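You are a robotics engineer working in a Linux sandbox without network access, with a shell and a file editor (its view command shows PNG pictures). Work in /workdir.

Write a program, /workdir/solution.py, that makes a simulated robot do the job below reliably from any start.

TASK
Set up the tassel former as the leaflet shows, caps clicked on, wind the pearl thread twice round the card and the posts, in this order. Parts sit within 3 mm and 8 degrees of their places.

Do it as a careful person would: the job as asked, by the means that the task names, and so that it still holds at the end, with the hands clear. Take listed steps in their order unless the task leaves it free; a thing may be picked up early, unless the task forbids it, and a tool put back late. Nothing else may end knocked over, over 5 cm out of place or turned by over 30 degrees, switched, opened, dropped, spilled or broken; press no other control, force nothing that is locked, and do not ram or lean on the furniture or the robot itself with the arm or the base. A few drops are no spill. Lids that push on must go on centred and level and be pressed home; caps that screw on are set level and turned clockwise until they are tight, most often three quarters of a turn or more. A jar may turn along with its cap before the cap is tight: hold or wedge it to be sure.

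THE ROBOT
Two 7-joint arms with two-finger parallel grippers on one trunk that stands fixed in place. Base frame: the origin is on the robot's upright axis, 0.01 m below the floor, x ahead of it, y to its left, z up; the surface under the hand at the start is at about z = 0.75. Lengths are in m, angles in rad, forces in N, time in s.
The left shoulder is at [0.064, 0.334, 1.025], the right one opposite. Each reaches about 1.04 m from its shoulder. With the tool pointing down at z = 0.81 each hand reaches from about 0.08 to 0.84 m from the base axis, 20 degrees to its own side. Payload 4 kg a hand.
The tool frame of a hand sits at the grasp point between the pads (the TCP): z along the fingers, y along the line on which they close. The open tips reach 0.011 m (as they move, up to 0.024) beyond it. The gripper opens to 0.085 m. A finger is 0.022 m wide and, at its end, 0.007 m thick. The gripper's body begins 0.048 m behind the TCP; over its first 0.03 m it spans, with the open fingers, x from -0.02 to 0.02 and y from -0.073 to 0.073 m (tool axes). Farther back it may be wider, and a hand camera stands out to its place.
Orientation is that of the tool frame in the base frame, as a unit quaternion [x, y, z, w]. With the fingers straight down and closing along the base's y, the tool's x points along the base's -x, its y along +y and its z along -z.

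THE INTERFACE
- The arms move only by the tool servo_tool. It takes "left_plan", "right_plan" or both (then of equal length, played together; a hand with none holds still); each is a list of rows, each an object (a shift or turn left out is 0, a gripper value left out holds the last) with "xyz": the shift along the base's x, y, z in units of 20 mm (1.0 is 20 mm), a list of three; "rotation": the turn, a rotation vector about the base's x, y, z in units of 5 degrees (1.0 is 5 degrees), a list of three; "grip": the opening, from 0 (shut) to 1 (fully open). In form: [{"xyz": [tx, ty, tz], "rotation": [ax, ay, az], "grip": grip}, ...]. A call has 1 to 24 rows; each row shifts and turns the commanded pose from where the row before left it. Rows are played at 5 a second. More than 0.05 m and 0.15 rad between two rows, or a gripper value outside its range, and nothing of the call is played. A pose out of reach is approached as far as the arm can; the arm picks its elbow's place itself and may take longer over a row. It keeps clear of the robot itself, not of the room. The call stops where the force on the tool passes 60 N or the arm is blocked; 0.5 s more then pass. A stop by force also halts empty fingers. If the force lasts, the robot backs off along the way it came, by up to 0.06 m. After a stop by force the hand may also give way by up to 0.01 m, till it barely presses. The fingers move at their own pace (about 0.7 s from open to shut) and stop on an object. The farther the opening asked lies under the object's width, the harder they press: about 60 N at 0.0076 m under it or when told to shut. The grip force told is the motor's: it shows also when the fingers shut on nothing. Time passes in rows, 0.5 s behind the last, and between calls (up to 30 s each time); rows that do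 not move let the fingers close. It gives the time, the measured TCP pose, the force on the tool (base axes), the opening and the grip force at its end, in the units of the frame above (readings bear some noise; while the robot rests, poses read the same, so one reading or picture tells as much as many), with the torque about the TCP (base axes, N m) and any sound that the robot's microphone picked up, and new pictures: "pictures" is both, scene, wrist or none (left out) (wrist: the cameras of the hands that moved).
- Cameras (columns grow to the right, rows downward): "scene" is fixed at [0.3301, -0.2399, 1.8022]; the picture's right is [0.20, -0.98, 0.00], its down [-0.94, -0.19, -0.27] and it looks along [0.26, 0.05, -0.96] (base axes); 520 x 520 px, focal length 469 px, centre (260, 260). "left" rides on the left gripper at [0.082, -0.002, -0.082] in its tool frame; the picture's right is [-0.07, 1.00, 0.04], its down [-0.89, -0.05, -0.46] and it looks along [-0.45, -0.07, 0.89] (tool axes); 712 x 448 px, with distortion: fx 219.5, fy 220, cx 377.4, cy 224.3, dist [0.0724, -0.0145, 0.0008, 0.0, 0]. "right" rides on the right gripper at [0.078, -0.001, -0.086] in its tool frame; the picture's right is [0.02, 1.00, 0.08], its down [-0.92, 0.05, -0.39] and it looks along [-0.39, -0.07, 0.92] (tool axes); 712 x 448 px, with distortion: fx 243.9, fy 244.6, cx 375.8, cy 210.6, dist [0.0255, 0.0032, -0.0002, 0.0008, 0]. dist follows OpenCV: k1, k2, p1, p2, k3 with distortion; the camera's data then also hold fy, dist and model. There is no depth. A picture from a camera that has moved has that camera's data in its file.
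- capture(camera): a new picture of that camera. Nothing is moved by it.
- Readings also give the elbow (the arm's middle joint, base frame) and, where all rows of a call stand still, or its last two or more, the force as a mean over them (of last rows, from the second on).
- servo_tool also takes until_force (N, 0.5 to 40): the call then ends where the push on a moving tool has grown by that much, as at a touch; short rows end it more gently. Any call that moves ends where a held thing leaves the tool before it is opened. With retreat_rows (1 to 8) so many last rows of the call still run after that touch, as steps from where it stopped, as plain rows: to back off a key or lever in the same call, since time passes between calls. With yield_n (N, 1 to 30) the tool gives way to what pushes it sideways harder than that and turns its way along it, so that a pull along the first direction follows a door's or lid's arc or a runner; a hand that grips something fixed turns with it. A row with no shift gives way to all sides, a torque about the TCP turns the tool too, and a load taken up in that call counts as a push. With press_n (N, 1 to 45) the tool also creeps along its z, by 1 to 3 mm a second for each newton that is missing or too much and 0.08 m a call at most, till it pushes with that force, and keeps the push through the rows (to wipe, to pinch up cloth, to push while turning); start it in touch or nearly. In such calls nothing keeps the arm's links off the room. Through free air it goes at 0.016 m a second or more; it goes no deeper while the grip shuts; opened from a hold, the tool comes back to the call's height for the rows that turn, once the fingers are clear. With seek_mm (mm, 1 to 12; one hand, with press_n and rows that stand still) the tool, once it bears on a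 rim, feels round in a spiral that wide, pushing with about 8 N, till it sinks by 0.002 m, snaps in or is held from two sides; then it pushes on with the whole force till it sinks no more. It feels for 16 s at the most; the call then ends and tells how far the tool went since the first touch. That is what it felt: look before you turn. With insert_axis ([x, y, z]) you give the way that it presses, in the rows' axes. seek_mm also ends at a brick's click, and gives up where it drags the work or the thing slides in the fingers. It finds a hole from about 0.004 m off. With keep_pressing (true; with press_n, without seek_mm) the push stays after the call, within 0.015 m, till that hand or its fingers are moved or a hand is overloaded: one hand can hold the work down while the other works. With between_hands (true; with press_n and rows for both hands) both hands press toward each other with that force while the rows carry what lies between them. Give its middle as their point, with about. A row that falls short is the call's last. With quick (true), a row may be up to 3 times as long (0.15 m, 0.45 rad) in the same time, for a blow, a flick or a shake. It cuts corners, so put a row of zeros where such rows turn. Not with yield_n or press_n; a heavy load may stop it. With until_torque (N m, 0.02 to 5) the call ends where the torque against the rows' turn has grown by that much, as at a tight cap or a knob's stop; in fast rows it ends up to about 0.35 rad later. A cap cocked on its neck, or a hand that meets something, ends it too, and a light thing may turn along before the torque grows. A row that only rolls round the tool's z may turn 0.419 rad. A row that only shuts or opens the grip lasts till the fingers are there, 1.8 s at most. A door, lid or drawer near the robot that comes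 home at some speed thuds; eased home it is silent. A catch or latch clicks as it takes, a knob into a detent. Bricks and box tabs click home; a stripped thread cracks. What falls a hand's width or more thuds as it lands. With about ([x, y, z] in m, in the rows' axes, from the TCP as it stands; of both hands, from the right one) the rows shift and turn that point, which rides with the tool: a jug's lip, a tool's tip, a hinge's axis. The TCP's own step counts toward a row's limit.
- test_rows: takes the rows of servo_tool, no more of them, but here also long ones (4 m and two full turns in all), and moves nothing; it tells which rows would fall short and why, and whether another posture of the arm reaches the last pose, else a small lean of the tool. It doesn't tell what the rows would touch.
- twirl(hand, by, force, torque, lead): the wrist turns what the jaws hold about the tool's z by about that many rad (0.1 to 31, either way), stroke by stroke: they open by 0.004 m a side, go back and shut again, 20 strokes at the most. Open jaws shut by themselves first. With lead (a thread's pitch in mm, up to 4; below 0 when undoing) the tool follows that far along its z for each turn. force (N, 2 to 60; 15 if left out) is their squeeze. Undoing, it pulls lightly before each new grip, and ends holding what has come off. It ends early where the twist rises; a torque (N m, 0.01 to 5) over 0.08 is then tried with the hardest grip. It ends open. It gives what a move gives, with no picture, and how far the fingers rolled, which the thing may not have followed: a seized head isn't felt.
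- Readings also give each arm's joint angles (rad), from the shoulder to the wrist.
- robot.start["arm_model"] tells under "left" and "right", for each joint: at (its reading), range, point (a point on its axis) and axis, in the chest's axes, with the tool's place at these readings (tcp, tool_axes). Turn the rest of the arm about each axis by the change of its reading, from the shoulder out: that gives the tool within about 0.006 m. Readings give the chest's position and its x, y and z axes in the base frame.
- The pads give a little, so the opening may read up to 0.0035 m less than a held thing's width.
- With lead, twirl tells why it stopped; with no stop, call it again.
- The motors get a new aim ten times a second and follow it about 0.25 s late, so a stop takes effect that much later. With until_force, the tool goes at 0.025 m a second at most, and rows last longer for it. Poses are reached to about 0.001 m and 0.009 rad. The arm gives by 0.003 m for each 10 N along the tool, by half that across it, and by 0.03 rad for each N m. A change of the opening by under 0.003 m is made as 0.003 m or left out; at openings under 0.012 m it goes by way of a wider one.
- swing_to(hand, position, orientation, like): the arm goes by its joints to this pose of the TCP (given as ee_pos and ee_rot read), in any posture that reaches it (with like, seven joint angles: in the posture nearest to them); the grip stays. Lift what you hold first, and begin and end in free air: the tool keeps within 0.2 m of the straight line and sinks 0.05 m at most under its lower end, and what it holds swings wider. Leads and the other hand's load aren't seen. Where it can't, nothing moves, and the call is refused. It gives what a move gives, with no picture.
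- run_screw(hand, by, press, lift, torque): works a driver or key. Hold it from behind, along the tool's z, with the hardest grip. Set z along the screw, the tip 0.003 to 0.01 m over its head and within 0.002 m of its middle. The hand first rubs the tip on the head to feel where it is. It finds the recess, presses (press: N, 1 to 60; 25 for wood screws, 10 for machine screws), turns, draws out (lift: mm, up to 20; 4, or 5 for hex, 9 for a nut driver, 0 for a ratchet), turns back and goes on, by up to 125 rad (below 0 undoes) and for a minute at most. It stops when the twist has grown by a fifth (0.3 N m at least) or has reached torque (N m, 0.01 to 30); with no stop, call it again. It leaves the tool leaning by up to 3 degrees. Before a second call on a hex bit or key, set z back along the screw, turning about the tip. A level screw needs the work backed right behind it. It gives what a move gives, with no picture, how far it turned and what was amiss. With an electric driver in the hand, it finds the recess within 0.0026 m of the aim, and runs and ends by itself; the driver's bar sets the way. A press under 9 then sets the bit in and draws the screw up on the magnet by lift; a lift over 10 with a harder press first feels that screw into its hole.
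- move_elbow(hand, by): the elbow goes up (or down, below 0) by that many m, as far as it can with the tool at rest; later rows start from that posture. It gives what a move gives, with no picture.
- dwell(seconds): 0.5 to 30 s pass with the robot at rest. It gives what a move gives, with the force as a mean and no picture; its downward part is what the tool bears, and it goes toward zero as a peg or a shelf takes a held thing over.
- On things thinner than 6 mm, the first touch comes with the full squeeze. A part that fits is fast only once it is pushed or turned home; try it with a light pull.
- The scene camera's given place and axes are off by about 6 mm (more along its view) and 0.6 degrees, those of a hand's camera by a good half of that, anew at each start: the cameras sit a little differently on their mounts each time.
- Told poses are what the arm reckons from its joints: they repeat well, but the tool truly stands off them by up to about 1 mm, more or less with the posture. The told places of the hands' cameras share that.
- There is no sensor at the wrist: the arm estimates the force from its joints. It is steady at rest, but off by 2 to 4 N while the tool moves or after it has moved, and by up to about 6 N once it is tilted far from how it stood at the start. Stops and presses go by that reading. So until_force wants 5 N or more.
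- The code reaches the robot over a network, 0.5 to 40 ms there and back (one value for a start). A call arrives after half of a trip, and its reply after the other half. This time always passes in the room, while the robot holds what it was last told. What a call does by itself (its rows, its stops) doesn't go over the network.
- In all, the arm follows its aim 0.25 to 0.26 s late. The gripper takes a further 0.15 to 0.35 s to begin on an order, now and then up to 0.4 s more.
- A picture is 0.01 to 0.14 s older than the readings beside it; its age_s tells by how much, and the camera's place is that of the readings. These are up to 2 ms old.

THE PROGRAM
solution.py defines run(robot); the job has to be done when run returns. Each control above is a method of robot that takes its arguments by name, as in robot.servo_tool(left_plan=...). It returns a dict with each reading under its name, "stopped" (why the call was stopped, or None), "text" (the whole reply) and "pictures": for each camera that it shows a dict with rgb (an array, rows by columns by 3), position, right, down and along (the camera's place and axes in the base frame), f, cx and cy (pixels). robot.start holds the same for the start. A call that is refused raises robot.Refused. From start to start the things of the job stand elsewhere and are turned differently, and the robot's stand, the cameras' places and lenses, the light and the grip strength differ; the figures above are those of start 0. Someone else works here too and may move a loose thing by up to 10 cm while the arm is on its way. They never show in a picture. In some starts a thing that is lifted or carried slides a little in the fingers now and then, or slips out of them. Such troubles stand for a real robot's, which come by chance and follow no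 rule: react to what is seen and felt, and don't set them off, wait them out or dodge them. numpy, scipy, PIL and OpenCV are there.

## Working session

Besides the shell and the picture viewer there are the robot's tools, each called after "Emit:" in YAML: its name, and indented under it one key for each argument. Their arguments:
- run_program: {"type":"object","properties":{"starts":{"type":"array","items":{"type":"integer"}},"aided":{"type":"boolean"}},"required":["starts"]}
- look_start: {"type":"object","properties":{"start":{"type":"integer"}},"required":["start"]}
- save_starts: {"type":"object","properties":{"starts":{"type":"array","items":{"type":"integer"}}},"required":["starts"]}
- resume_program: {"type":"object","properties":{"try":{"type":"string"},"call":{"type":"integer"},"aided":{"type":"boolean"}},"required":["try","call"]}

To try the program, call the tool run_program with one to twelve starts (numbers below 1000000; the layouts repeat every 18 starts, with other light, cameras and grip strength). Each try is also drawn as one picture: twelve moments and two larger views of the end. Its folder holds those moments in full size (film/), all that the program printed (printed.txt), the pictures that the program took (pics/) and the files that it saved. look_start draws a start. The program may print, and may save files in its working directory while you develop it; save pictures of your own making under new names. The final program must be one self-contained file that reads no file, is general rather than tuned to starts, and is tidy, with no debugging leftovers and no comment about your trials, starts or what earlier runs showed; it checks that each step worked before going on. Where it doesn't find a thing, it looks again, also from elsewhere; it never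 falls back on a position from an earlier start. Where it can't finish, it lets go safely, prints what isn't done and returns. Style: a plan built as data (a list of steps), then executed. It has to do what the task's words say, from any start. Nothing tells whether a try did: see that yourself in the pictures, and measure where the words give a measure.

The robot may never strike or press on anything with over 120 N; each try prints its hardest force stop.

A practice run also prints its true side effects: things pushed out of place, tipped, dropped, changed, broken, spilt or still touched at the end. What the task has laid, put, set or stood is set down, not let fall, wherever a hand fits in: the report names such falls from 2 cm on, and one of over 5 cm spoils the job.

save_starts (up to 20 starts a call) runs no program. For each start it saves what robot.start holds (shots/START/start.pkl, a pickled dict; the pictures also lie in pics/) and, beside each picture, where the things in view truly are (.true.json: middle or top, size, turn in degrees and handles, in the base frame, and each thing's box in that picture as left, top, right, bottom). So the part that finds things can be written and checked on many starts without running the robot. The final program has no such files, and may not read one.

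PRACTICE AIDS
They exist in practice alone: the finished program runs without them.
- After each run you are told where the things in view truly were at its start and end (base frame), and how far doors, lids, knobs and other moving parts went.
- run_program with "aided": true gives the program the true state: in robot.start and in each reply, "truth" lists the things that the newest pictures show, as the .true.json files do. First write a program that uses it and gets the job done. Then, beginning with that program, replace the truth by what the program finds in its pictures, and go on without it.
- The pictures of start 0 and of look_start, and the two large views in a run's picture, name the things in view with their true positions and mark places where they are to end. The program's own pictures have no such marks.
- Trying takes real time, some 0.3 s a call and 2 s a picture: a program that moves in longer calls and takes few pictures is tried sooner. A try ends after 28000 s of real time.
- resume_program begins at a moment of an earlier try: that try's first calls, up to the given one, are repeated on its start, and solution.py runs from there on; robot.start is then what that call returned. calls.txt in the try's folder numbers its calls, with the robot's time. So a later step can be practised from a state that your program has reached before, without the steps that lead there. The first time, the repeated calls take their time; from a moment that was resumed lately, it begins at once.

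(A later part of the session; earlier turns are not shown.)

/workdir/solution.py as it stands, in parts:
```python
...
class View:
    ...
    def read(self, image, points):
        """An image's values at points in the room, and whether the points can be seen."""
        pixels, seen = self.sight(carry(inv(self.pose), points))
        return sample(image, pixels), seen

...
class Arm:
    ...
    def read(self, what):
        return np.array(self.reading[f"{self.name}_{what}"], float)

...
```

```bash
cd /workdir; head -380 src/f_job.py
```

```text
# ---------------------------------------------------------------- the job

# Where the board may be looked for from: the camera's place, heading and lean.
OUTLOOKS = [((0.55, -0.17, 1.15), 0, 26), ((0.5, -0.42, 1.15), 0, 30), ((0.55, 0.08, 1.13), 25, 32)]
# Views of the board, with the camera's place in the board's frame. The first has bare table behind the fingers.
TOUR = {
    "right": [((-0.15, -0.1, 0.29), 0, 38), ((-0.08, 0.14, 0.29), -15, 30), ((-0.03, 0.02, 0.29), 80, 25),
              ((-0.03, -0.28, 0.3), 65, 32), ((-0.06, -0.17, 0.3), 0, 34), ((0, -0.04, 0.28), 0, 28)],
    "left": [((-0.15, 0.17, 0.29), 0, 38), ((-0.03, 0.17, 0.29), -75, 42), ((-0.02, 0.3, 0.3), -10, 36),
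             ((-0.02, 0.48, 0.33), 0, 36)],
}
FRONT_VIEWS = [(-0.9, 0.45), (-0.9, -0.45)]
# Sideways tries, in mm, when a part meets the rim of its guide.
FEELERS = [(0, 0), (0, 1.1), (0, -1.1), (1.3, 0), (-1.3, 0), (1.1, 1.3), (-1.1, -1.3), (1.1, -1.3), (-1.1, 1.3),
           (0, 2.3), (0, -2.3), (0, 3.5), (0, -3.5), (2.5, 0), (-2.5, 0)]
# Bearings of the bead from the stand, counted on through the turns. The thread comes from the left and
# behind; it has made two full turns when it runs on in that direction, to the right and a little forward.
WINDING_START, WINDING_END = 90, -90 - 2 * 360


class Job:
    def __init__(self, robot):
        reading = dict(robot.start)
        self.arms = self.right, self.left = Arm(robot, reading, "right"), Arm(robot, reading, "left")
        self.right.other, self.left.other = self.left, self.right
        self.bench = self.lost_at = self.stuck = None
        self.clicked, self.wound = set(), WINDING_START

    # ------------------------------------------------------------ moving

    @staticmethod
    def rest_pose(arm):
        return frame([0.47, arm.side * 0.44 - 0.02, 0.99], attitude(0, 22))

    def is_parked(self, *arms):
        return all(norm(arm.pose - self.rest_pose(arm)) < 0.05 for arm in arms or self.arms)

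    def park(self, *arms):
        for arm in arms or self.arms:
            if not self.is_parked(arm):
                self.travel(arm, self.rest_pose(arm), FULLY_OPEN)

    def travel(self, arm, goal, gap=None, step=0.035):
        """Go up, across and down to the goal, as low and as straight as the things in the way allow."""
        if not arm.part and (arm.twisted or np.isinf(arm.strain(arm.pose[None], 0.06)[0])):
            arm.go(raised(arm.pose, WORK_HEIGHT + 0.25 - arm.pose[2, 3]), 0.02, until_force=20)
            arm.swing(self.rest_pose(arm))
        start, carried = arm.pose, arm.boxes() + arm.boxes(gap)
        if arm.part:
            carried = arm.boxes() + arm.part.shape.placed(arm.hold)
        obstacles = self.bench.obstacles(arm.part) + arm.other.placed()
        aside = np.cross(Z, (goal - start)[:3, 3])
        levels = self.bench.table + np.arange(0.05, 0.33, 0.015)
        drawbacks = levels + (norm(aside) > 0.15 and not arm.part) * (levels < self.bench.table + 0.15)
        ends = []
        for pose in (start, goal):
            above = np.array([pose] + [raised(pose, max(level - pose[2, 3], 0)) for level in levels])
            ends.append(above[np.isfinite(arm.strain(arm.eased(above[1:]), 0.04)).cumprod().cumsum()])
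        routes = []
        for i, detour in sorted(itertools.product(range(len(levels)), span(0.12, 0.04)),
                                key=lambda choice: drawbacks[choice[0]] + 0.8 * abs(choice[1])):
            up, over = ends[0][i], ends[1][i]
            middle = (up + over)[:3, 3] / 2 + detour * unit(aside)
            middle[2] = max(middle[2], levels[i])
            via = frame(middle, attitude(*(arm.angles(up) + arm.angles(over)) / 2))
            way = arm.eased(np.array([up] + arm.between(up, via, 0.012) + arm.between(via, over, 0.012)))
            if np.isfinite(arm.strain(way, 0.06)).all():
                routes.append((min(clearance(way, carried, obstacles).min(),
                                   clearance(way, carried, self.bench.ground()).min() - 0.012), up, via, over))
                if routes[-1][0] > 0.013:
                    break
        room, up, via, over = max(routes, key=lambda route: round(route[0], 3), default=(0, None, None, None))
        if room < 0.002:
            stash("noway", arm=arm.name, goal=goal, gap=gap)  #DEV
            raise Trouble(f"there is no free way for the {arm.name} hand")
        slow = min(step, 0.02)
        legs = [(up, slow), (up, 1), (via, step), (over, step), (over, 1), (goal, slow)]
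        if gap and gap > arm.gap + 0.004 and norm(up - start) > 0.004:
            arm.move([legs.pop(0)])
        arm.move(legs, gap)

    def look_from(self, arm, choices, keep_free=()):
        """A picture from the best of the choices (drawback, camera's place, heading, lean), or None."""
        poses = np.array([arm.aimed(*choice[1:]) for choice in choices])
        room = clearance(poses, arm.boxes(FULLY_OPEN),
                         [*self.bench.obstacles(), *self.bench.ground(), *arm.other.placed(), *keep_free])
        costs = np.where(room > 0.025, [choice[0] for choice in choices] + arm.strain(poses, -0.05), np.inf)
        if not np.isfinite(costs.min()):
            return None
        self.travel(arm, poses[costs.argmin()], FULLY_OPEN)
        return arm.look()

    def look_round(self, place, height, directions):
        """Pictures of a place from above it, each from a slope (ahead, left) as the nearer arm sees it."""
        arm = self.left if place[1] > 0.1 else self.right
        self.park(arm.other)
        straight, views = bearing(place - arm.shoulder), []
        for ahead, left in directions:
            choices = [(3 * abs(back) + 10 * more + abs(swerve) / 60,
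                        place + (height + more) * carry(turn(Z, straight + swerve), [ahead - back, left, 1]),
                        straight + swerve, 15 - 0.7 * np.arctan(ahead - back) / DEG)
                       for back in (-0.4, -0.2, 0, 0.2, 0.4, 0.7) for more in (0, 0.03, 0.06, 0.1, 0.14)
                       for swerve in span(45, 15)]
            views.append(self.look_from(arm, choices))
        if not any(views):
            raise Trouble("the hand cannot get its camera there")
        return [view for view in views if view]

    def watch(self, arm, descent):
        """Bring the hand's camera to where it sees the stand and the other hand's part from the side."""
        stand, holder, choices = self.bench.stand, arm.other, []
        skin, gripper = carry(holder.pose @ holder.hold, holder.part.shape.skin), holder.placed()
        top = max(skin[:, 2].mean() - stand[2, 3] + 0.025, 0.165)
        for distance, height, lean, turned in lattice(np.arange(0.18, 0.4, 0.03), np.arange(0.17, 0.35, 0.02),
                                                      (50, 56, 62, 68, 74), range(10, 101, 10)):
            direction = bearing(stand[:3, 0]) - arm.side * turned
            heading, eye = np.clip(direction, -50, 50), stand[:3, 3] + carry(turn(Z, direction), [-distance, 0, height])
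            top_in_sight = height - distance * np.cos((direction - heading) * DEG) * np.tan((76 - lean) * DEG)
            if top < top_in_sight < top + 0.045 and abs(direction - heading) < 36:
                aslant = abs(wrap(direction - bearing(holder.pose[:3, 1]), 180))
                drawback = aslant / 15 if holder.part.kind == "card" else abs(aslant - 28) / 35
                drawback += 8 * (distance + height) + (lean - 50) / 60 + 0.3 / (0.05 + in_sight(eye, skin, gripper))
                choices.append((drawback, eye, heading, lean))
        view = self.look_from(arm, choices, holder.placed(raised(holder.pose, -descent - 0.01)))
        if view is None:
            raise Trouble("there is no place to watch the stand from")
        note("watch", carry(inv(stand) @ arm.pose, arm.eye), arm.angles(arm.pose), in_sight(carry(arm.pose, arm.eye), skin, gripper))  #DEV
        return view

    # ------------------------------------------------------------ looking

    def tour(self, arm, finger_views=None):
        """Pictures of this arm's half of the work; a list given is filled with pictures of the fingers."""
        views = []
        for eye, heading, lean in TOUR[arm.name]:
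            view = self.look_from(arm, [(30 * abs(back), carry(self.bench.board, eye) - back * X, heading,
                                         lean + 150 * back) for back in span(0.12, 0.03)])
            if view and finger_views == []:
                arm.grip(0.02)
                finger_views += [copy.copy(view), arm.look()]
            views += [view] if view else []
        return views

    def survey(self):
        """Find the board, the stand, the leaflet and the parts, and learn the cameras' errors."""
        for arm in (self.left, self.right):
            arm.swing(self.rest_pose(arm))
        for eye, heading, lean in OUTLOOKS:
            self.right.go(self.right.aimed(eye, heading, lean), 0.04)
            outlook = self.right.look()
            bench = self.bench = Bench.discover(outlook)
            if bench:
                break
        else:
            raise Trouble("the board with the stand is not to be seen")
        fingers = []
        views = [outlook] + self.tour(self.right, fingers)
        bench.calibrate(views, fingers, known=False)
        if not bench.find_leaflet(views):
            raise Trouble("the leaflet is not to be seen")
        stash("survey", views)  #DEV
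        note("stand", versus("stand", bench.stand), "scale", bench.scale, self.right.camera.mount[:3, 3] / MM)  #DEV
        # The card shows only its edge from up here: its holder counts as filled until it is looked at closely.
        bench.parts.append(Part("card", bench.shapes["card"], raised(bench.holders()[2][0], 32 * bench.k)))
        for kind in ("post", "post", "cap", "cap", "collar", "collar"):
            part = bench.search(views, kind, bench.board[:3, 3], 0.42, POSTURES[kind][:1])
            note("survey", kind, bench.last[:5], part and versus(kind, part.pose))  #DEV
            bench.parts += [part] if part else []
        self.park(self.right)
        fingers = []
        views = self.tour(self.left, fingers)
        seen_by_left = copy.copy(bench)
        seen_by_left.calibrate(views, fingers, known=True)
        self.left.correct((bench.board - seen_by_left.board)[:3, 3])
        note("offset", self.left.offset / MM)  #DEV
        bead = bench.search(views, "bead", carry(bench.board, [0.1, 0.42, 0]), 0.4, POSTURES["bead"])
        note("survey bead", bench.last[:5], bead and versus("bead", bead.pose))  #DEV
        bench.parts += [bead] if bead else []
        self.park(self.left)

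    def hunt(self, kind):
        """Look for a part that is not where it was: near where it went missing, then everywhere."""
        bench, overhead = self.bench, [(-0.35, 0.35), (-0.35, -0.35), (0.05, 0)]

        def looks():
            if self.lost_at is not None:
                place, self.lost_at = np.r_[self.lost_at[:2], bench.table], None
                yield self.look_round(place, 0.31, overhead), place, 0.25
            for arm in self.arms:
                self.park(arm.other)
                yield self.tour(arm), carry(bench.board, [0, 0.2 * arm.side + 0.1, 0]), 0.5
            place = carry(bench.board, np.array([-40, -OTHER_THINGS - 50, -10]) * bench.k)
            yield self.look_round(place, 0.31, overhead), place, 0.3

        for views, middle, reach in looks():
            stash("hunt " + kind, views, middle=middle, reach=reach)  #DEV
            part = bench.search(views, kind, middle, reach, POSTURES[kind])
            note("hunt", kind, bench.last[:6], part and versus(kind, part.pose))  #DEV
            if part:
                bench.parts.append(part)
                return

    def inspect(self, part):
        """Look closely at how a part lies now."""
        bench = self.bench
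        directions = [(-0.4, 0.55), (-0.4, -0.55)] + [(0.5, 0)] * (part.kind in ("cap", "card"))
        for _ in range(3):
            views = self.look_round(part.place, 0.17, directions)
            stash("inspect " + part.kind, views, part)  #DEV
            bench.parts.remove(part)
            bench.prepare(views, part.kind)
            postures = POSTURES[part.kind]
            if part.kind != "cap":
                postures = [posture for posture in postures[:3] if abs(posture[0][2, 2] - abs(part.pose[2, 2])) < 0.75]
            merit, pose = bench.fit(views, part.shape, part.place, postures or POSTURES[part.kind])
            note("inspect", part.kind, bench.last, versus(part.kind, pose))  #DEV
            if merit < SURE or part.flat:
                other = bench.search(views, part.kind, part.place, 0.14, POSTURES[part.kind])
                note(" search", bench.last[:5], other and versus(part.kind, other.pose))  #DEV
                if other and (other.merit > merit + 0.1 or merit < FOUND):
                    merit, pose = other.merit, other.pose
            show("inspect", views[:2], part.shape, pose)  #DEV
            if not bench.is_found(merit, pose):
                self.lost_at = part.place
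                raise Trouble(f"the {part.kind} is not where it was")
            skin, moved = carry(pose, part.shape.skin), norm(pose[:3, 3] - part.place)
            sunk = min(bench.floor(skin).min(), bench.board[2, 3]) - skin[:, 2].min()
            part.merit, part.pose = merit, raised(pose, max(sunk, 0))
            bench.parts.append(part)
            if moved < 0.025:
                break
        if part.kind == "bead":
            self.wound = self.bead_bearing(part)
        return views

    def register(self, views):
        """Find the stand anew in the first picture, and bring the other pictures in line with it."""
        bench, main = self.bench, views[0]
        mounted = [(part.shape, inv(bench.stand) @ part.pose) for part in bench.parts
                   if part.seat is not None and part.kind == "post"]
        others = [box for part in bench.parts if part.seat is None or part.kind != "post" for box in part.boxes]
        for view in views:
            view.expect("green", others + bench.leaflet)

        def state(x):
            return nudged(bench.stand, [*x[:3], 0, 0, x[3]]), nudged(bench.board, [*x[4:6], x[2], 0, 0, x[6]])

        def sightings(view, pose, stand, board):
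            things = [(bench.shapes["stand"], stand), (bench.shapes["board"], board)]
            things += [(shape, stand @ local) for shape, local in mounted]
            return [(view, shape, inv(pose) @ where) for shape, where in things]

        stand, board = state(settle(lambda x: sightings(main, main.pose, *state(x)),
                                    [0.003, 0.003, 0.0001, 0.02, 0.003, 0.003, 0.01], (6, 4, 2.5, 1.5)))
        note(" register", versus("stand", stand), [support([v], bench.shapes["stand"], stand[None])[0] for v in views])  #DEV
        if support(views, bench.shapes["stand"], stand[None])[0] < FOUND:
            merit, top, _ = max((find_rectangle(view, stand[:3, 3] + 0.012 * Z, 0.12, (0.05, 0.07), span(60, 2),
                                                [bench.scale], 0.002) for view in views), key=first)
            if merit > FOUND:
                bench.board = raised(top, -0.012) @ inv(bench.stand) @ bench.board
                bench.put_stand(raised(top, -0.012))
            raise Trouble("the stand is not where it was")
        bench.board = board
        bench.put_stand(stand)
        for view in views[1:]:
            shift = settle(lambda x: sightings(view, nudged(view.pose, x), stand, board),
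                           spread(1, 1, 1, 0.15, 0.15, 0.15))
            view.told = nudged(view.pose, shift) @ inv(view.camera.mount)

    def measure_hold(self, arm, views):
        """See how the held part sits in the fingers."""
        part = arm.part
        part.pose = arm.pose @ arm.hold
        stash("held " + part.kind, views, part)  #DEV
        self.register(views)
        self.bench.prepare(views, part.kind, part)
        axes = arm.pose[:3, :3]
        grip = arm.pose @ frame((tip_reach(arm.gap) - 0.008) * Z)
        slides = lattice(span(6, 2), [0], span(6, 3), [0], span(12, 2 if part.kind in ("post", "card") else 6), [0])
        if part.kind == "cap":
            slides = slides[slides[:, 4] == 0]
        poses = nudged(grip, slides * spread(1, 1, 1, 1, 1, 1), axes) @ inv(grip) @ part.pose
        doubt = spread(1.2, 0.3, 1.2, 0.3, 1.5, 0.3)
        unlikely = 0.09 * np.tanh(norm(slides * [1, 1, 1, 0, 0.5, 0], axis=1) / 6)
        part.pose = refine(views, part.shape, climb(views, part.shape, poses, doubt, axes, unlikely), doubt, axes)
        note(" held", (inv(arm.pose) @ part.pose - arm.hold)[:3, 3] / MM, Rotation.from_matrix((inv(arm.pose) @ part.pose @ inv(arm.hold))[:3, :3]).as_rotvec() / DEG, versus(part.kind, part.pose), [support([view], part.shape, part.pose[None])[0] for view in views])  #DEV
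        show("held", views, part.shape, part.pose)  #DEV
        arm.hold = inv(arm.pose) @ part.pose

    # ------------------------------------------------------------ taking and setting down

    def reach(self, part, grasp, views):
        """Bring the open fingers round the part, after a last look at it from just above."""
        arm = grasp.arm
        self.travel(arm, raised(grasp.pick, 0.04), grasp.opening)
        close = arm.look()
        self.bench.prepare([close], part.kind, part)
        hold = inv(grasp.pick) @ part.pose
        level = spread(0.7, 0.7, 0.01, 0.01, 0.01, 0.01 if part.kind in ROUND else 1)
        part.pose = refine([close] + views[-1:], part.shape, part.pose, level)
        note(" over", versus(part.kind, part.pose), support([close], part.shape, part.pose[None]))  #DEV
        show("over", [close], part.shape, part.pose)  #DEV
        if support([close], part.shape, part.pose[None])[0] < -0.15:
            raise Trouble(f"the {part.kind} is no longer under the hand")
        goal = part.pose @ inv(hold)
        if arm.go(goal, 0.005, until_force=7):
            if arm.pose[2, 3] - goal[2, 3] > 0.002:
                raise Trouble(f"the fingers met something on their way to the {part.kind}")
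            arm.go(raised(arm.pose, 0.0007))

    def touch(self, arm, pose, beyond, gap=None):
        """Lower the fingertips gently to the pose and a little beyond; gives how far over it they came to rest."""
        self.travel(arm, raised(pose, 0.035), gap)
        arm.move([(raised(pose, 0.005), 0.005), (raised(pose, -beyond), 0.001)], until_force=7)
        note(" touch", (arm.pose - pose)[:3, 3] / MM, arm.read("ft_force"))  #DEV
        if arm.pose[2, 3] > pose[2, 3] + 0.006:
            raise Trouble("the fingers met something on their way down")
        return arm.pose[2, 3] - pose[2, 3]

    def scoop(self, card, grasp):
        """Lift the overhanging end of a lying card on one finger, till the card is in line with the pads."""
        arm, way = grasp.arm, scoop_way(self.bench, card.pose, grasp.pick)
        higher = self.touch(arm, way[0], 0.008, grasp.opening) + 0.0007
        arm.move([(raised(pose, higher), 0.004) for pose in way])
        card.pose = arm.pose @ inv(grasp.pick) @ card.pose

    def pick(self, part, grasp, views):
        """Take the part and lift it a little."""
        arm = grasp.arm
        part.misses += 1
        self.park(arm.other)
        if part.flat:
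            self.scoop(part, grasp)
        else:
            self.reach(part, grasp, views)
        arm.grip(grasp.width - 0.004)
        note(" gap", arm.gap / MM, grasp.width / MM)  #DEV
        if not max(0.4 * grasp.width, grasp.width - 0.003) < arm.gap < grasp.width + 0.0022:
            arm.grip(grasp.opening)
            raise Trouble(f"the fingers did not get the {part.kind} properly")
        arm.part, arm.width, arm.origin, arm.hold = part, grasp.width, part.pose, inv(arm.pose) @ part.pose
        arm.hold[1, 3] = 0
        arm.go(raised(arm.pose, 0.03), 0.01)

    @staticmethod
    def release(arm, rise):
        part, arm.part = arm.part, None
        part.pose = arm.pose @ arm.hold
        arm.grip(max(arm.gap + 0.007, 0.012))
        arm.move([(raised(arm.pose, 0.02), 0.008), (raised(arm.pose, rise), 0.02)])

    def set_down(self, arm, put):
        self.travel(arm, raised(put, 0.03), step=0.012 if arm.part.kind == "bead" else 0.03)
        arm.move([(raised(put, 0.006), 0.005), (raised(put, -0.003), 0.0015)], until_force=5)
        self.release(arm, 0.06)

    def push(self, part):
        """Push a part to a better place. Tells whether there was a way."""
        found = plan_push(self.bench, self.arms, part)
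        if not found:
            return False
        arm, start, shift, lead = found
        note(" push", arm.name, carry(inv(self.bench.board) @ start, [-0.008, 0, tip_reach(0)]) / self.bench.k, arm.angles(start)[:2], shift / MM, lead / MM)  #DEV
        self.park(arm.other)
        arm.grip(0)
        tips = carry(start, lattice(span(0.008, 0.008), span(0.005, 0.005), [tip_reach(0)]))
        if part.flat and tips[:, 2].min() < self.bench.floor(tips).max() + 0.003:
            start = raised(start, self.touch(arm, start, 0.005) + 0.0003)
            arm.go(start)
        elif self.touch(arm, start, 0) > 0.003:
            raise Trouble(f"the fingers met something beside the {part.kind}")
        arm.go(frame(shift) @ start, 0.01, until_force=7 if part.flat else 10)
        note(" pushed", (arm.pose - start)[:3, 3] / MM, arm.read("ft_force"))  #DEV
        part.pose = frame(unit(shift) * max(norm((arm.pose - start)[:3, 3]) - lead, 0)) @ part.pose
        arm.move([(frame(-0.003 * unit(shift)) @ raised(arm.pose, 0.003), 0.01), (raised(arm.pose, 0.035), 0.01)],
                 until_force=20)
        return True
```

```bash
cd /workdir; tail -n +381 src/f_job.py; cd dev; python3 build.py final; python3 unused.py; awk 'length>120' ../solution.py; wc ../solution.py
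```

```text
    def slide(self, card):
        """Slide a card toward the board's edge with the fingertips. Tells whether there was a way."""
        found = plan_slide(self.bench, self.arms, card)
        if not found:
            return False
        arm, gap, pressed, way = found
        note(" slide", arm.name, gap, pressed, (inv(self.bench.board) @ way)[[0, len(way) // 2, -1], :3, 3] / self.bench.k, arm.angles(way[[0, len(way) // 2, -1]])[:, :2], len(way))  #DEV
        self.park(arm.other)
        higher, under = self.touch(arm, way[0], 0.008, gap) + 0.0003, inv(way[0]) @ card.pose
        if pressed:
            for pose in way:
                onward = (pose - arm.pose)[:3, 3]
                arm.go(raised(pose, -onward[2]), 0.003, press_n=9, insert_axis=[0, 0, -1])
                note(" slid", (arm.pose - pose)[:3, 3] / MM, arm.read("ft_force"))  #DEV
                if arm.read("ft_force")[:2] @ unit(onward[:2]) < -7:
                    break
        else:
            arm.move([(raised(pose, higher), 0.005) for pose in way], until_force=6)
            note(" led", (arm.pose - way[-1])[:3, 3] / MM, arm.read("ft_force"), arm.reading["stopped"])  #DEV
        card.pose = raised(arm.pose, -higher) @ under
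        arm.go(raised(arm.pose, 0.02), 0.005, until_force=20)
        arm.grip(gap + 0.006)
        return True

    def make_room(self, card):
        """Move a cap away from a fallen card. Tells whether there was one."""
        near = [cap for cap in self.bench.loose("cap") if norm(cap.place - card.place) < ROOM_FOR_CARD]
        if near:
            grasp = self.fetch("cap", lambda cap: plan_to_spot(self.bench, self.arms, cap) if cap in near else None)
            self.set_down(grasp.arm, grasp.put)
        return bool(near)

    def dislodge(self, part):
        """Get a part that the fingers cannot take to lie better."""
        bench, means = self.bench, [self.push]
        if part.flat:
            skin = carry(part.pose, part.shape.skin)
            propped = np.abs(skin[:, 2] - bench.board[2, 3]).max() > 0.006
            means = [self.push, self.make_room] if propped else [self.slide, self.make_room, self.push]
            means *= bool(bench.floor(skin).max() > bench.table)
        part.misses += 1
        if not any(move(part) for move in means):
            raise Trouble(f"the fingers cannot get at the {part.kind}")
        if part.flat:  # the board may have gone along
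            self.register(self.look_round(carry(bench.stand, 0.065 * Z), 0.14, FRONT_VIEWS[1:]))

    def fetch(self, kind, plan):
        """Take a part by the grasp that plan(part) gives; where that is awkward, first move the part."""
        bench = self.bench
        for _ in range(10):
            if self.stuck:
                (part, views), self.stuck = self.stuck, None
            else:
                if all(part.misses > 1 and part.merit < SURE for part in bench.loose(kind)):
                    self.hunt(kind)
                if not bench.loose(kind):
                    raise Trouble(f"no loose {kind} is to be seen")
                part = min(bench.loose(kind), key=lambda part: part.misses + getattr(plan(part), "cost", 9))
                views = self.inspect(part)
            stash("plan " + kind, views, part)  #DEV
            grasp = direct = plan(part)
            if not direct or not (part.laid or part.upright):
                grasp = cheapest(filter(None, [direct, plan_to_spot(bench, self.arms, part)]))
            if grasp is None:
                self.dislodge(part)
                continue
            note(" plan", grasp is direct, grasp.arm.name, grasp.cost, part.flat or grasp.arm.angles(grasp.pick), grasp.end_lean, grasp.opening / MM, grasp.short)  #DEV
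            self.pick(part, grasp, views)
            if grasp is direct:
                return grasp
            self.set_down(grasp.arm, grasp.put)
            part.misses, part.laid = 0, True
        raise Trouble(f"the {kind} does not come to lie as needed")

    def recover(self):
        """After a trouble: put back what is still held, and get both hands up."""
        for arm in self.arms:
            with contextlib.suppress(Trouble):
                if arm.holding and arm.part.kind != "bead":
                    back = arm.origin @ inv(arm.hold)
                    self.travel(arm, raised(back, 0.03))
                    if arm.part.kind in ("post", "card") and arm.origin[2, 2] > 0.9:
                        self.lower(arm, back, FEELERS, 0.018)
            with contextlib.suppress(Trouble):
                if arm.holding:
                    arm.go(raised(arm.pose, self.bench.table - arm.pose[2, 3]), 0.002, until_force=5)
                    self.release(arm, 0.06)
            with contextlib.suppress(Trouble):
                if arm.part:
                    self.bench.parts.remove(arm.part)
                    self.lost_at, arm.part = arm.pose[:3, 3], None
                if arm.pose[2, 3] < WORK_HEIGHT + 0.12:
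                    arm.go(raised(arm.pose, 0.05), 0.015)

    # ------------------------------------------------------------ building

    def seat_goal(self, arm, side):
        """The tool pose at which the held part is in its seat."""
        part = arm.part
        seat, now = seat_pose(self.bench, part.kind, side), arm.pose @ arm.hold
        if part.kind in ROUND:
            level = Rotation.align_vectors(Z, now[:3, 2])[0].as_matrix()
            return frame(seat[:3, 3], level @ now[:3, :3]) @ inv(arm.hold)
        alike = [seat @ turn(axis, 180) for axis in (0 * Z, X, Y, Z)]
        return min(alike, key=lambda pose: norm(pose[:3, :3] - now[:3, :3])) @ inv(arm.hold)

    def line_up(self, arm, side, side_view=None):
        """Hold the part over its seat, by what both cameras see; gives the tool pose at the seat."""
        hover = HANDLING[arm.part.kind].hover * self.bench.k
        for _ in range(4):
            self.measure_hold(arm, [arm.look(), side_view or arm.other.look()])
            goal, side_view = self.seat_goal(arm, side), None
            over, skin = arm.eased(raised(goal, hover)[None])[0], carry(arm.hold, arm.part.shape.skin)
            if norm(carry(over, skin) - carry(arm.pose, skin), axis=1).max() < 0.003:
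                break
            arm.go(over, 0.005)
        return goal

    def lower(self, arm, goal, feelers, entry, short=0):
        """Lower the held part along its guide, feeling for the way in. Tells whether it got there."""
        legs = [(entry - 0.008, 0.002), (short + 0.004, 0.005), (short or -0.003, 0.002)]
        for shift in feelers:
            aim = frame(self.bench.stand[:3, :2] @ shift * MM) @ goal
            arm.go(raised(aim, entry + 0.003), 0.003)
            for force in (6, 10, 15):
                left = arm.pose[2, 3] - goal[2, 3]
                arm.move([(raised(aim, left), 1)] + [(raised(aim, height), step) for height, step in legs
                                                     if height < left], until_force=force)
                left = arm.pose[2, 3] - goal[2, 3]
                note(" lower", shift, force, "left", left / MM, "entry", entry / MM, (arm.pose - aim)[:2, 3] / MM, arm.read("ft_force"))  #DEV
                if left < short + 0.0045:
                    return True
                if left > entry - 0.005:
                    break
            arm.go(raised(arm.pose, max(entry + 0.007 - left, 0.003)), 0.005)
        return False

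    @staticmethod
    def press(arm, top):
        """Press on a cap from above with the shut fingertips, till it is heard to click."""
        axes, lean = arm.pose[:3, :3], arm.angles(arm.pose)[1]
        touch = frame(top - axes @ [-min(0.6 * lean, 7.5) * MM, 0, tip_reach(0)], axes)
        arm.grip(0)
        for depth in (0.018, 0.028, 0.04):
            arm.go(raised(touch, 0.008), 0.008)
            arm.go(raised(touch, -depth), 0.003, until_force=40)
            note(" press", arm.clicked, (arm.pose - touch)[:3, 3] / MM, arm.read("ft_force"), str(arm.reading["stopped"])[:20])  #DEV
            arm.go(raised(arm.pose, depth + 0.008), 0.008)
            if arm.clicked:
                break

    def mount(self, kind, side):
        """Bring a part of this kind to its seat."""
        bench = self.bench
        grasp = self.fetch(kind, lambda part: plan_to_seat(bench, self.arms, part, side))
        arm, hover, entry = grasp.arm, HANDLING[kind].hover * bench.k, HANDLING[kind].entry * bench.k
        self.travel(arm, raised(grasp.put, hover - grasp.short), step=0.03)
        side_view, arm.clicked = self.watch(arm.other, hover), False
        for feelers in (FEELERS[:1], FEELERS[:5], FEELERS):
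            if self.lower(arm, self.line_up(arm, side, side_view), feelers, entry, grasp.short):
                break
            arm.go(raised(self.seat_goal(arm, side), hover), 0.005)
            side_view = None
        else:
            raise Trouble(f"the {kind} does not go into its place")
        arm.part.seat = side
        self.release(arm, max(bench.stand[2, 3] + 0.185 - arm.pose[2, 3], 0.03))
        if kind == "cap" and not arm.clicked:
            self.press(arm, carry(seat_pose(bench, kind, side), 10 * bench.k * Z))
        if kind == "cap" and arm.clicked:
            self.clicked.add(side)

    def is_seated(self, kind, side):
        """Look whether a part of this kind is in the seat; note one that is stuck on the way there."""
        bench = self.bench
        put = [part for part in bench.parts if (part.kind, part.seat) == (kind, side)]
        part = Part(kind, bench.shapes[kind], seat_pose(bench, kind, side))
        bench.parts.append(part)
        try:
            views = self.look_round(part.place, 0.14, FRONT_VIEWS)
            bench.parts = [other for other in bench.parts if other not in put]
            stash("seated " + kind, views, part, side=side)  #DEV
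            self.register(views)
        finally:
            bench.parts.remove(part)
        bench.prepare(views, kind)
        seat, doubt = seat_pose(bench, kind, side), spread(0.8, 0.8, 0.8, 1, 1, 1)
        heights = np.arange(0, HANDLING[kind].entry + 3, 1.5) * bench.k
        poses = np.array([raised(seat, height) for height in heights])
        rough = climb(views, part.shape, poses, doubt, unlikely=0.12 * (heights > 0))
        part.pose = refine(views, part.shape, rough, doubt)
        note(" SEATED", kind, versus(kind, part.pose), (part.pose - seat)[:3, 3] / MM, support(views, part.shape, part.pose[None]))  #DEV
        show("seated", views, part.shape, part.pose)  #DEV
        merit, high = support(views, part.shape, part.pose[None])[0], part.pose[2, 3] - seat[2, 3] > 0.003
        there = merit > 0.25
        if kind == "card":
            there, high = (high and merit > SURE, True) if bench.gap_is_open(views) else (merit > 0.2, False)
            note(" gap", bench.last)  #DEV
        if not there:
            self.lost_at = part.place if put else self.lost_at
            return False
        bench.parts.append(part)
        if high or kind == "cap" and side not in self.clicked:
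            self.stuck = part, views
            return False
        part.pose, part.seat = seat, side
        return True

    # ------------------------------------------------------------ winding

    def bead_bearing(self, bead):
        return self.wound + wrap(bearing(carry(inv(self.bench.stand), bead.place)) - self.wound)

    def bead_is_round(self):
        return any(self.bead_bearing(bead) < WINDING_END + 20 for bead in self.bench.loose("bead"))

    def wind(self):
        """Lead the bead clockwise round the former at the card's height, and lay it down beside it."""
        bench, arm = self.bench, self.right
        if self.bead_is_round():
            return
        grasp = self.fetch("bead", lambda bead: cheapest(grasps(bench, arm, bead, 0, 0)))
        bead, axes = arm.part, attitude(bearing(bench.stand[:3, 0]), 25)
        bearings, places = winding_way(self.wound, min(self.wound - 1, WINDING_END))
        self.travel(arm, frame(carry(bench.stand, places[0]) - axes @ arm.hold[:3, 3], axes), step=0.012)
        if abs(wrap(self.wound)) > 50:  # from behind the former, the gripper hides the stand
            self.register([arm.look()])
        poses = [frame(place - axes @ arm.hold[:3, 3], axes) for place in carry(bench.stand, places)]
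        for start in range(1, len(poses), 12):
            self.wound = bearings[start:start + 12].mean()
            arm.move([(pose, 0.02) for pose in poses[start:start + 12]])
            note(" wind", self.wound, arm.gap / MM, arm.read("ft_force"))  #DEV
        self.wound = bearings[-1]
        for end in (104, 112, 120, 128):
            onward = frame(bench.stand[:3, 3], bench.board[:3, :3]) @ turn(Z, -end)
            spots = carry(onward, lattice([0.092, 0.1, 0.108], [0], [8.6 * bench.k]))
            laid = with_put(bench, bead, grasp._replace(cost=0, end_lean=38), spots, range(-15, 46, 15), 0.05)
            if laid.cost < 1.3:
                break
        note(" lay", end, laid.cost, (inv(bench.stand) @ laid.put)[:3, 3], arm.angles(laid.put))  #DEV
        self.set_down(arm, laid.put)

    def is_wound(self):
        """Look whether the bead lies beyond the second turn, the thread crosses the card and the caps are on."""
        bench = self.bench
        if not self.bead_is_round():
            return False
        self.inspect(bench.loose("bead")[0])
        views = self.look_round(carry(bench.stand, 0.065 * Z), 0.14, FRONT_VIEWS)
        tops = self.look_round(carry(bench.stand, 0.13 * Z), 0.14, FRONT_VIEWS[:1])
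        stash("wound", views + tops)  #DEV
        self.register(views + tops)
        show("wound", views + tops, bench.shapes["stand"], bench.stand, lift=0.05)  #DEV
        caps = []
        for cap in (part for part in bench.parts if part.kind == "cap" and part.seat is not None):
            bench.prepare(tops, "cap", cap)
            pose = climb(tops, cap.shape, cap.pose[None], spread(1, 1, 1, 1, 1, 1))
            caps.append(support(tops, cap.shape, pose[None])[0])
        note(" WOUND", self.bead_bearing(bench.loose("bead")[0]), caps, bench.strands(views), bench.last)  #DEV
        return self.bead_is_round() and bench.strands(views) > 0 and min(caps) > FOUND


class Step(NamedTuple):
    aim: str
    do: Callable
    check: Callable
    arguments: tuple = ()


PLAN = [
    Step("find the things", Job.survey, Job.is_parked),
    Step("right post in its socket", Job.mount, Job.is_seated, ("post", -1)),
    Step("left post in its socket", Job.mount, Job.is_seated, ("post", 1)),
    Step("collar on the right post", Job.mount, Job.is_seated, ("collar", -1)),
    Step("collar on the left post", Job.mount, Job.is_seated, ("collar", 1)),
    Step("card in the grooves", Job.mount, Job.is_seated, ("card", 0)),
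    Step("cap clicked on the right post", Job.mount, Job.is_seated, ("cap", -1)),
    Step("cap clicked on the left post", Job.mount, Job.is_seated, ("cap", 1)),
    Step("thread wound twice round the finished former", Job.wind, Job.is_wound),
    Step("hands clear", Job.park, Job.is_parked),
]
TRIES = 6


def attempt(job, step, action, times=1):
    """Run one of a step's actions; after each trouble, make things safe. Gives its result, or None."""
    for _ in range(times):
        try:
            return action(job, *step.arguments)
        except (Trouble, ValueError) as trouble:
            print(f"{step.aim}: {trouble}")
            job.recover()
    return None


def run(robot):
    job = Job(robot)
    for number, step in enumerate(PLAN):
        note("==", step.aim); stash("step %d" % number)  #DEV
        for _ in range(TRIES):
            attempt(job, step, step.do)
            if attempt(job, step, step.check, times=3):
                break
        else:
            if job.bench:
                attempt(job, PLAN[-1], Job.park)
            print("Not done:", "; ".join(step.aim for step in PLAN[number:-1]))
            return
    print("The former is set up and the thread is wound twice round it.")
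unused def run
unused def __init__
unused def __init__
unused def __init__
unused def __init__
unused def __init__
unused def __init__
unused def __init__
attrs set()
  2066  13539 109483 ../solution.py
```

```bash
cd /workdir; mkdir -p src_034; cp src/*.py src_034/; cp solution.py src_034/final.txt; grep -n -E "DEV|stash|note\(|show\(|truth|open\(|pickle" solution.py; python3 -c "import ast;ast.parse(open('solution.py').read())"; python3 -m pyflakes solution.py 2>&1 | head
```

```text
849:    def gap_is_open(self, views):
1961:            there, high = (high and merit > SURE, True) if bench.gap_is_open(views) else (merit > 0.2, False)
python3.13: No module named pyflakes
```

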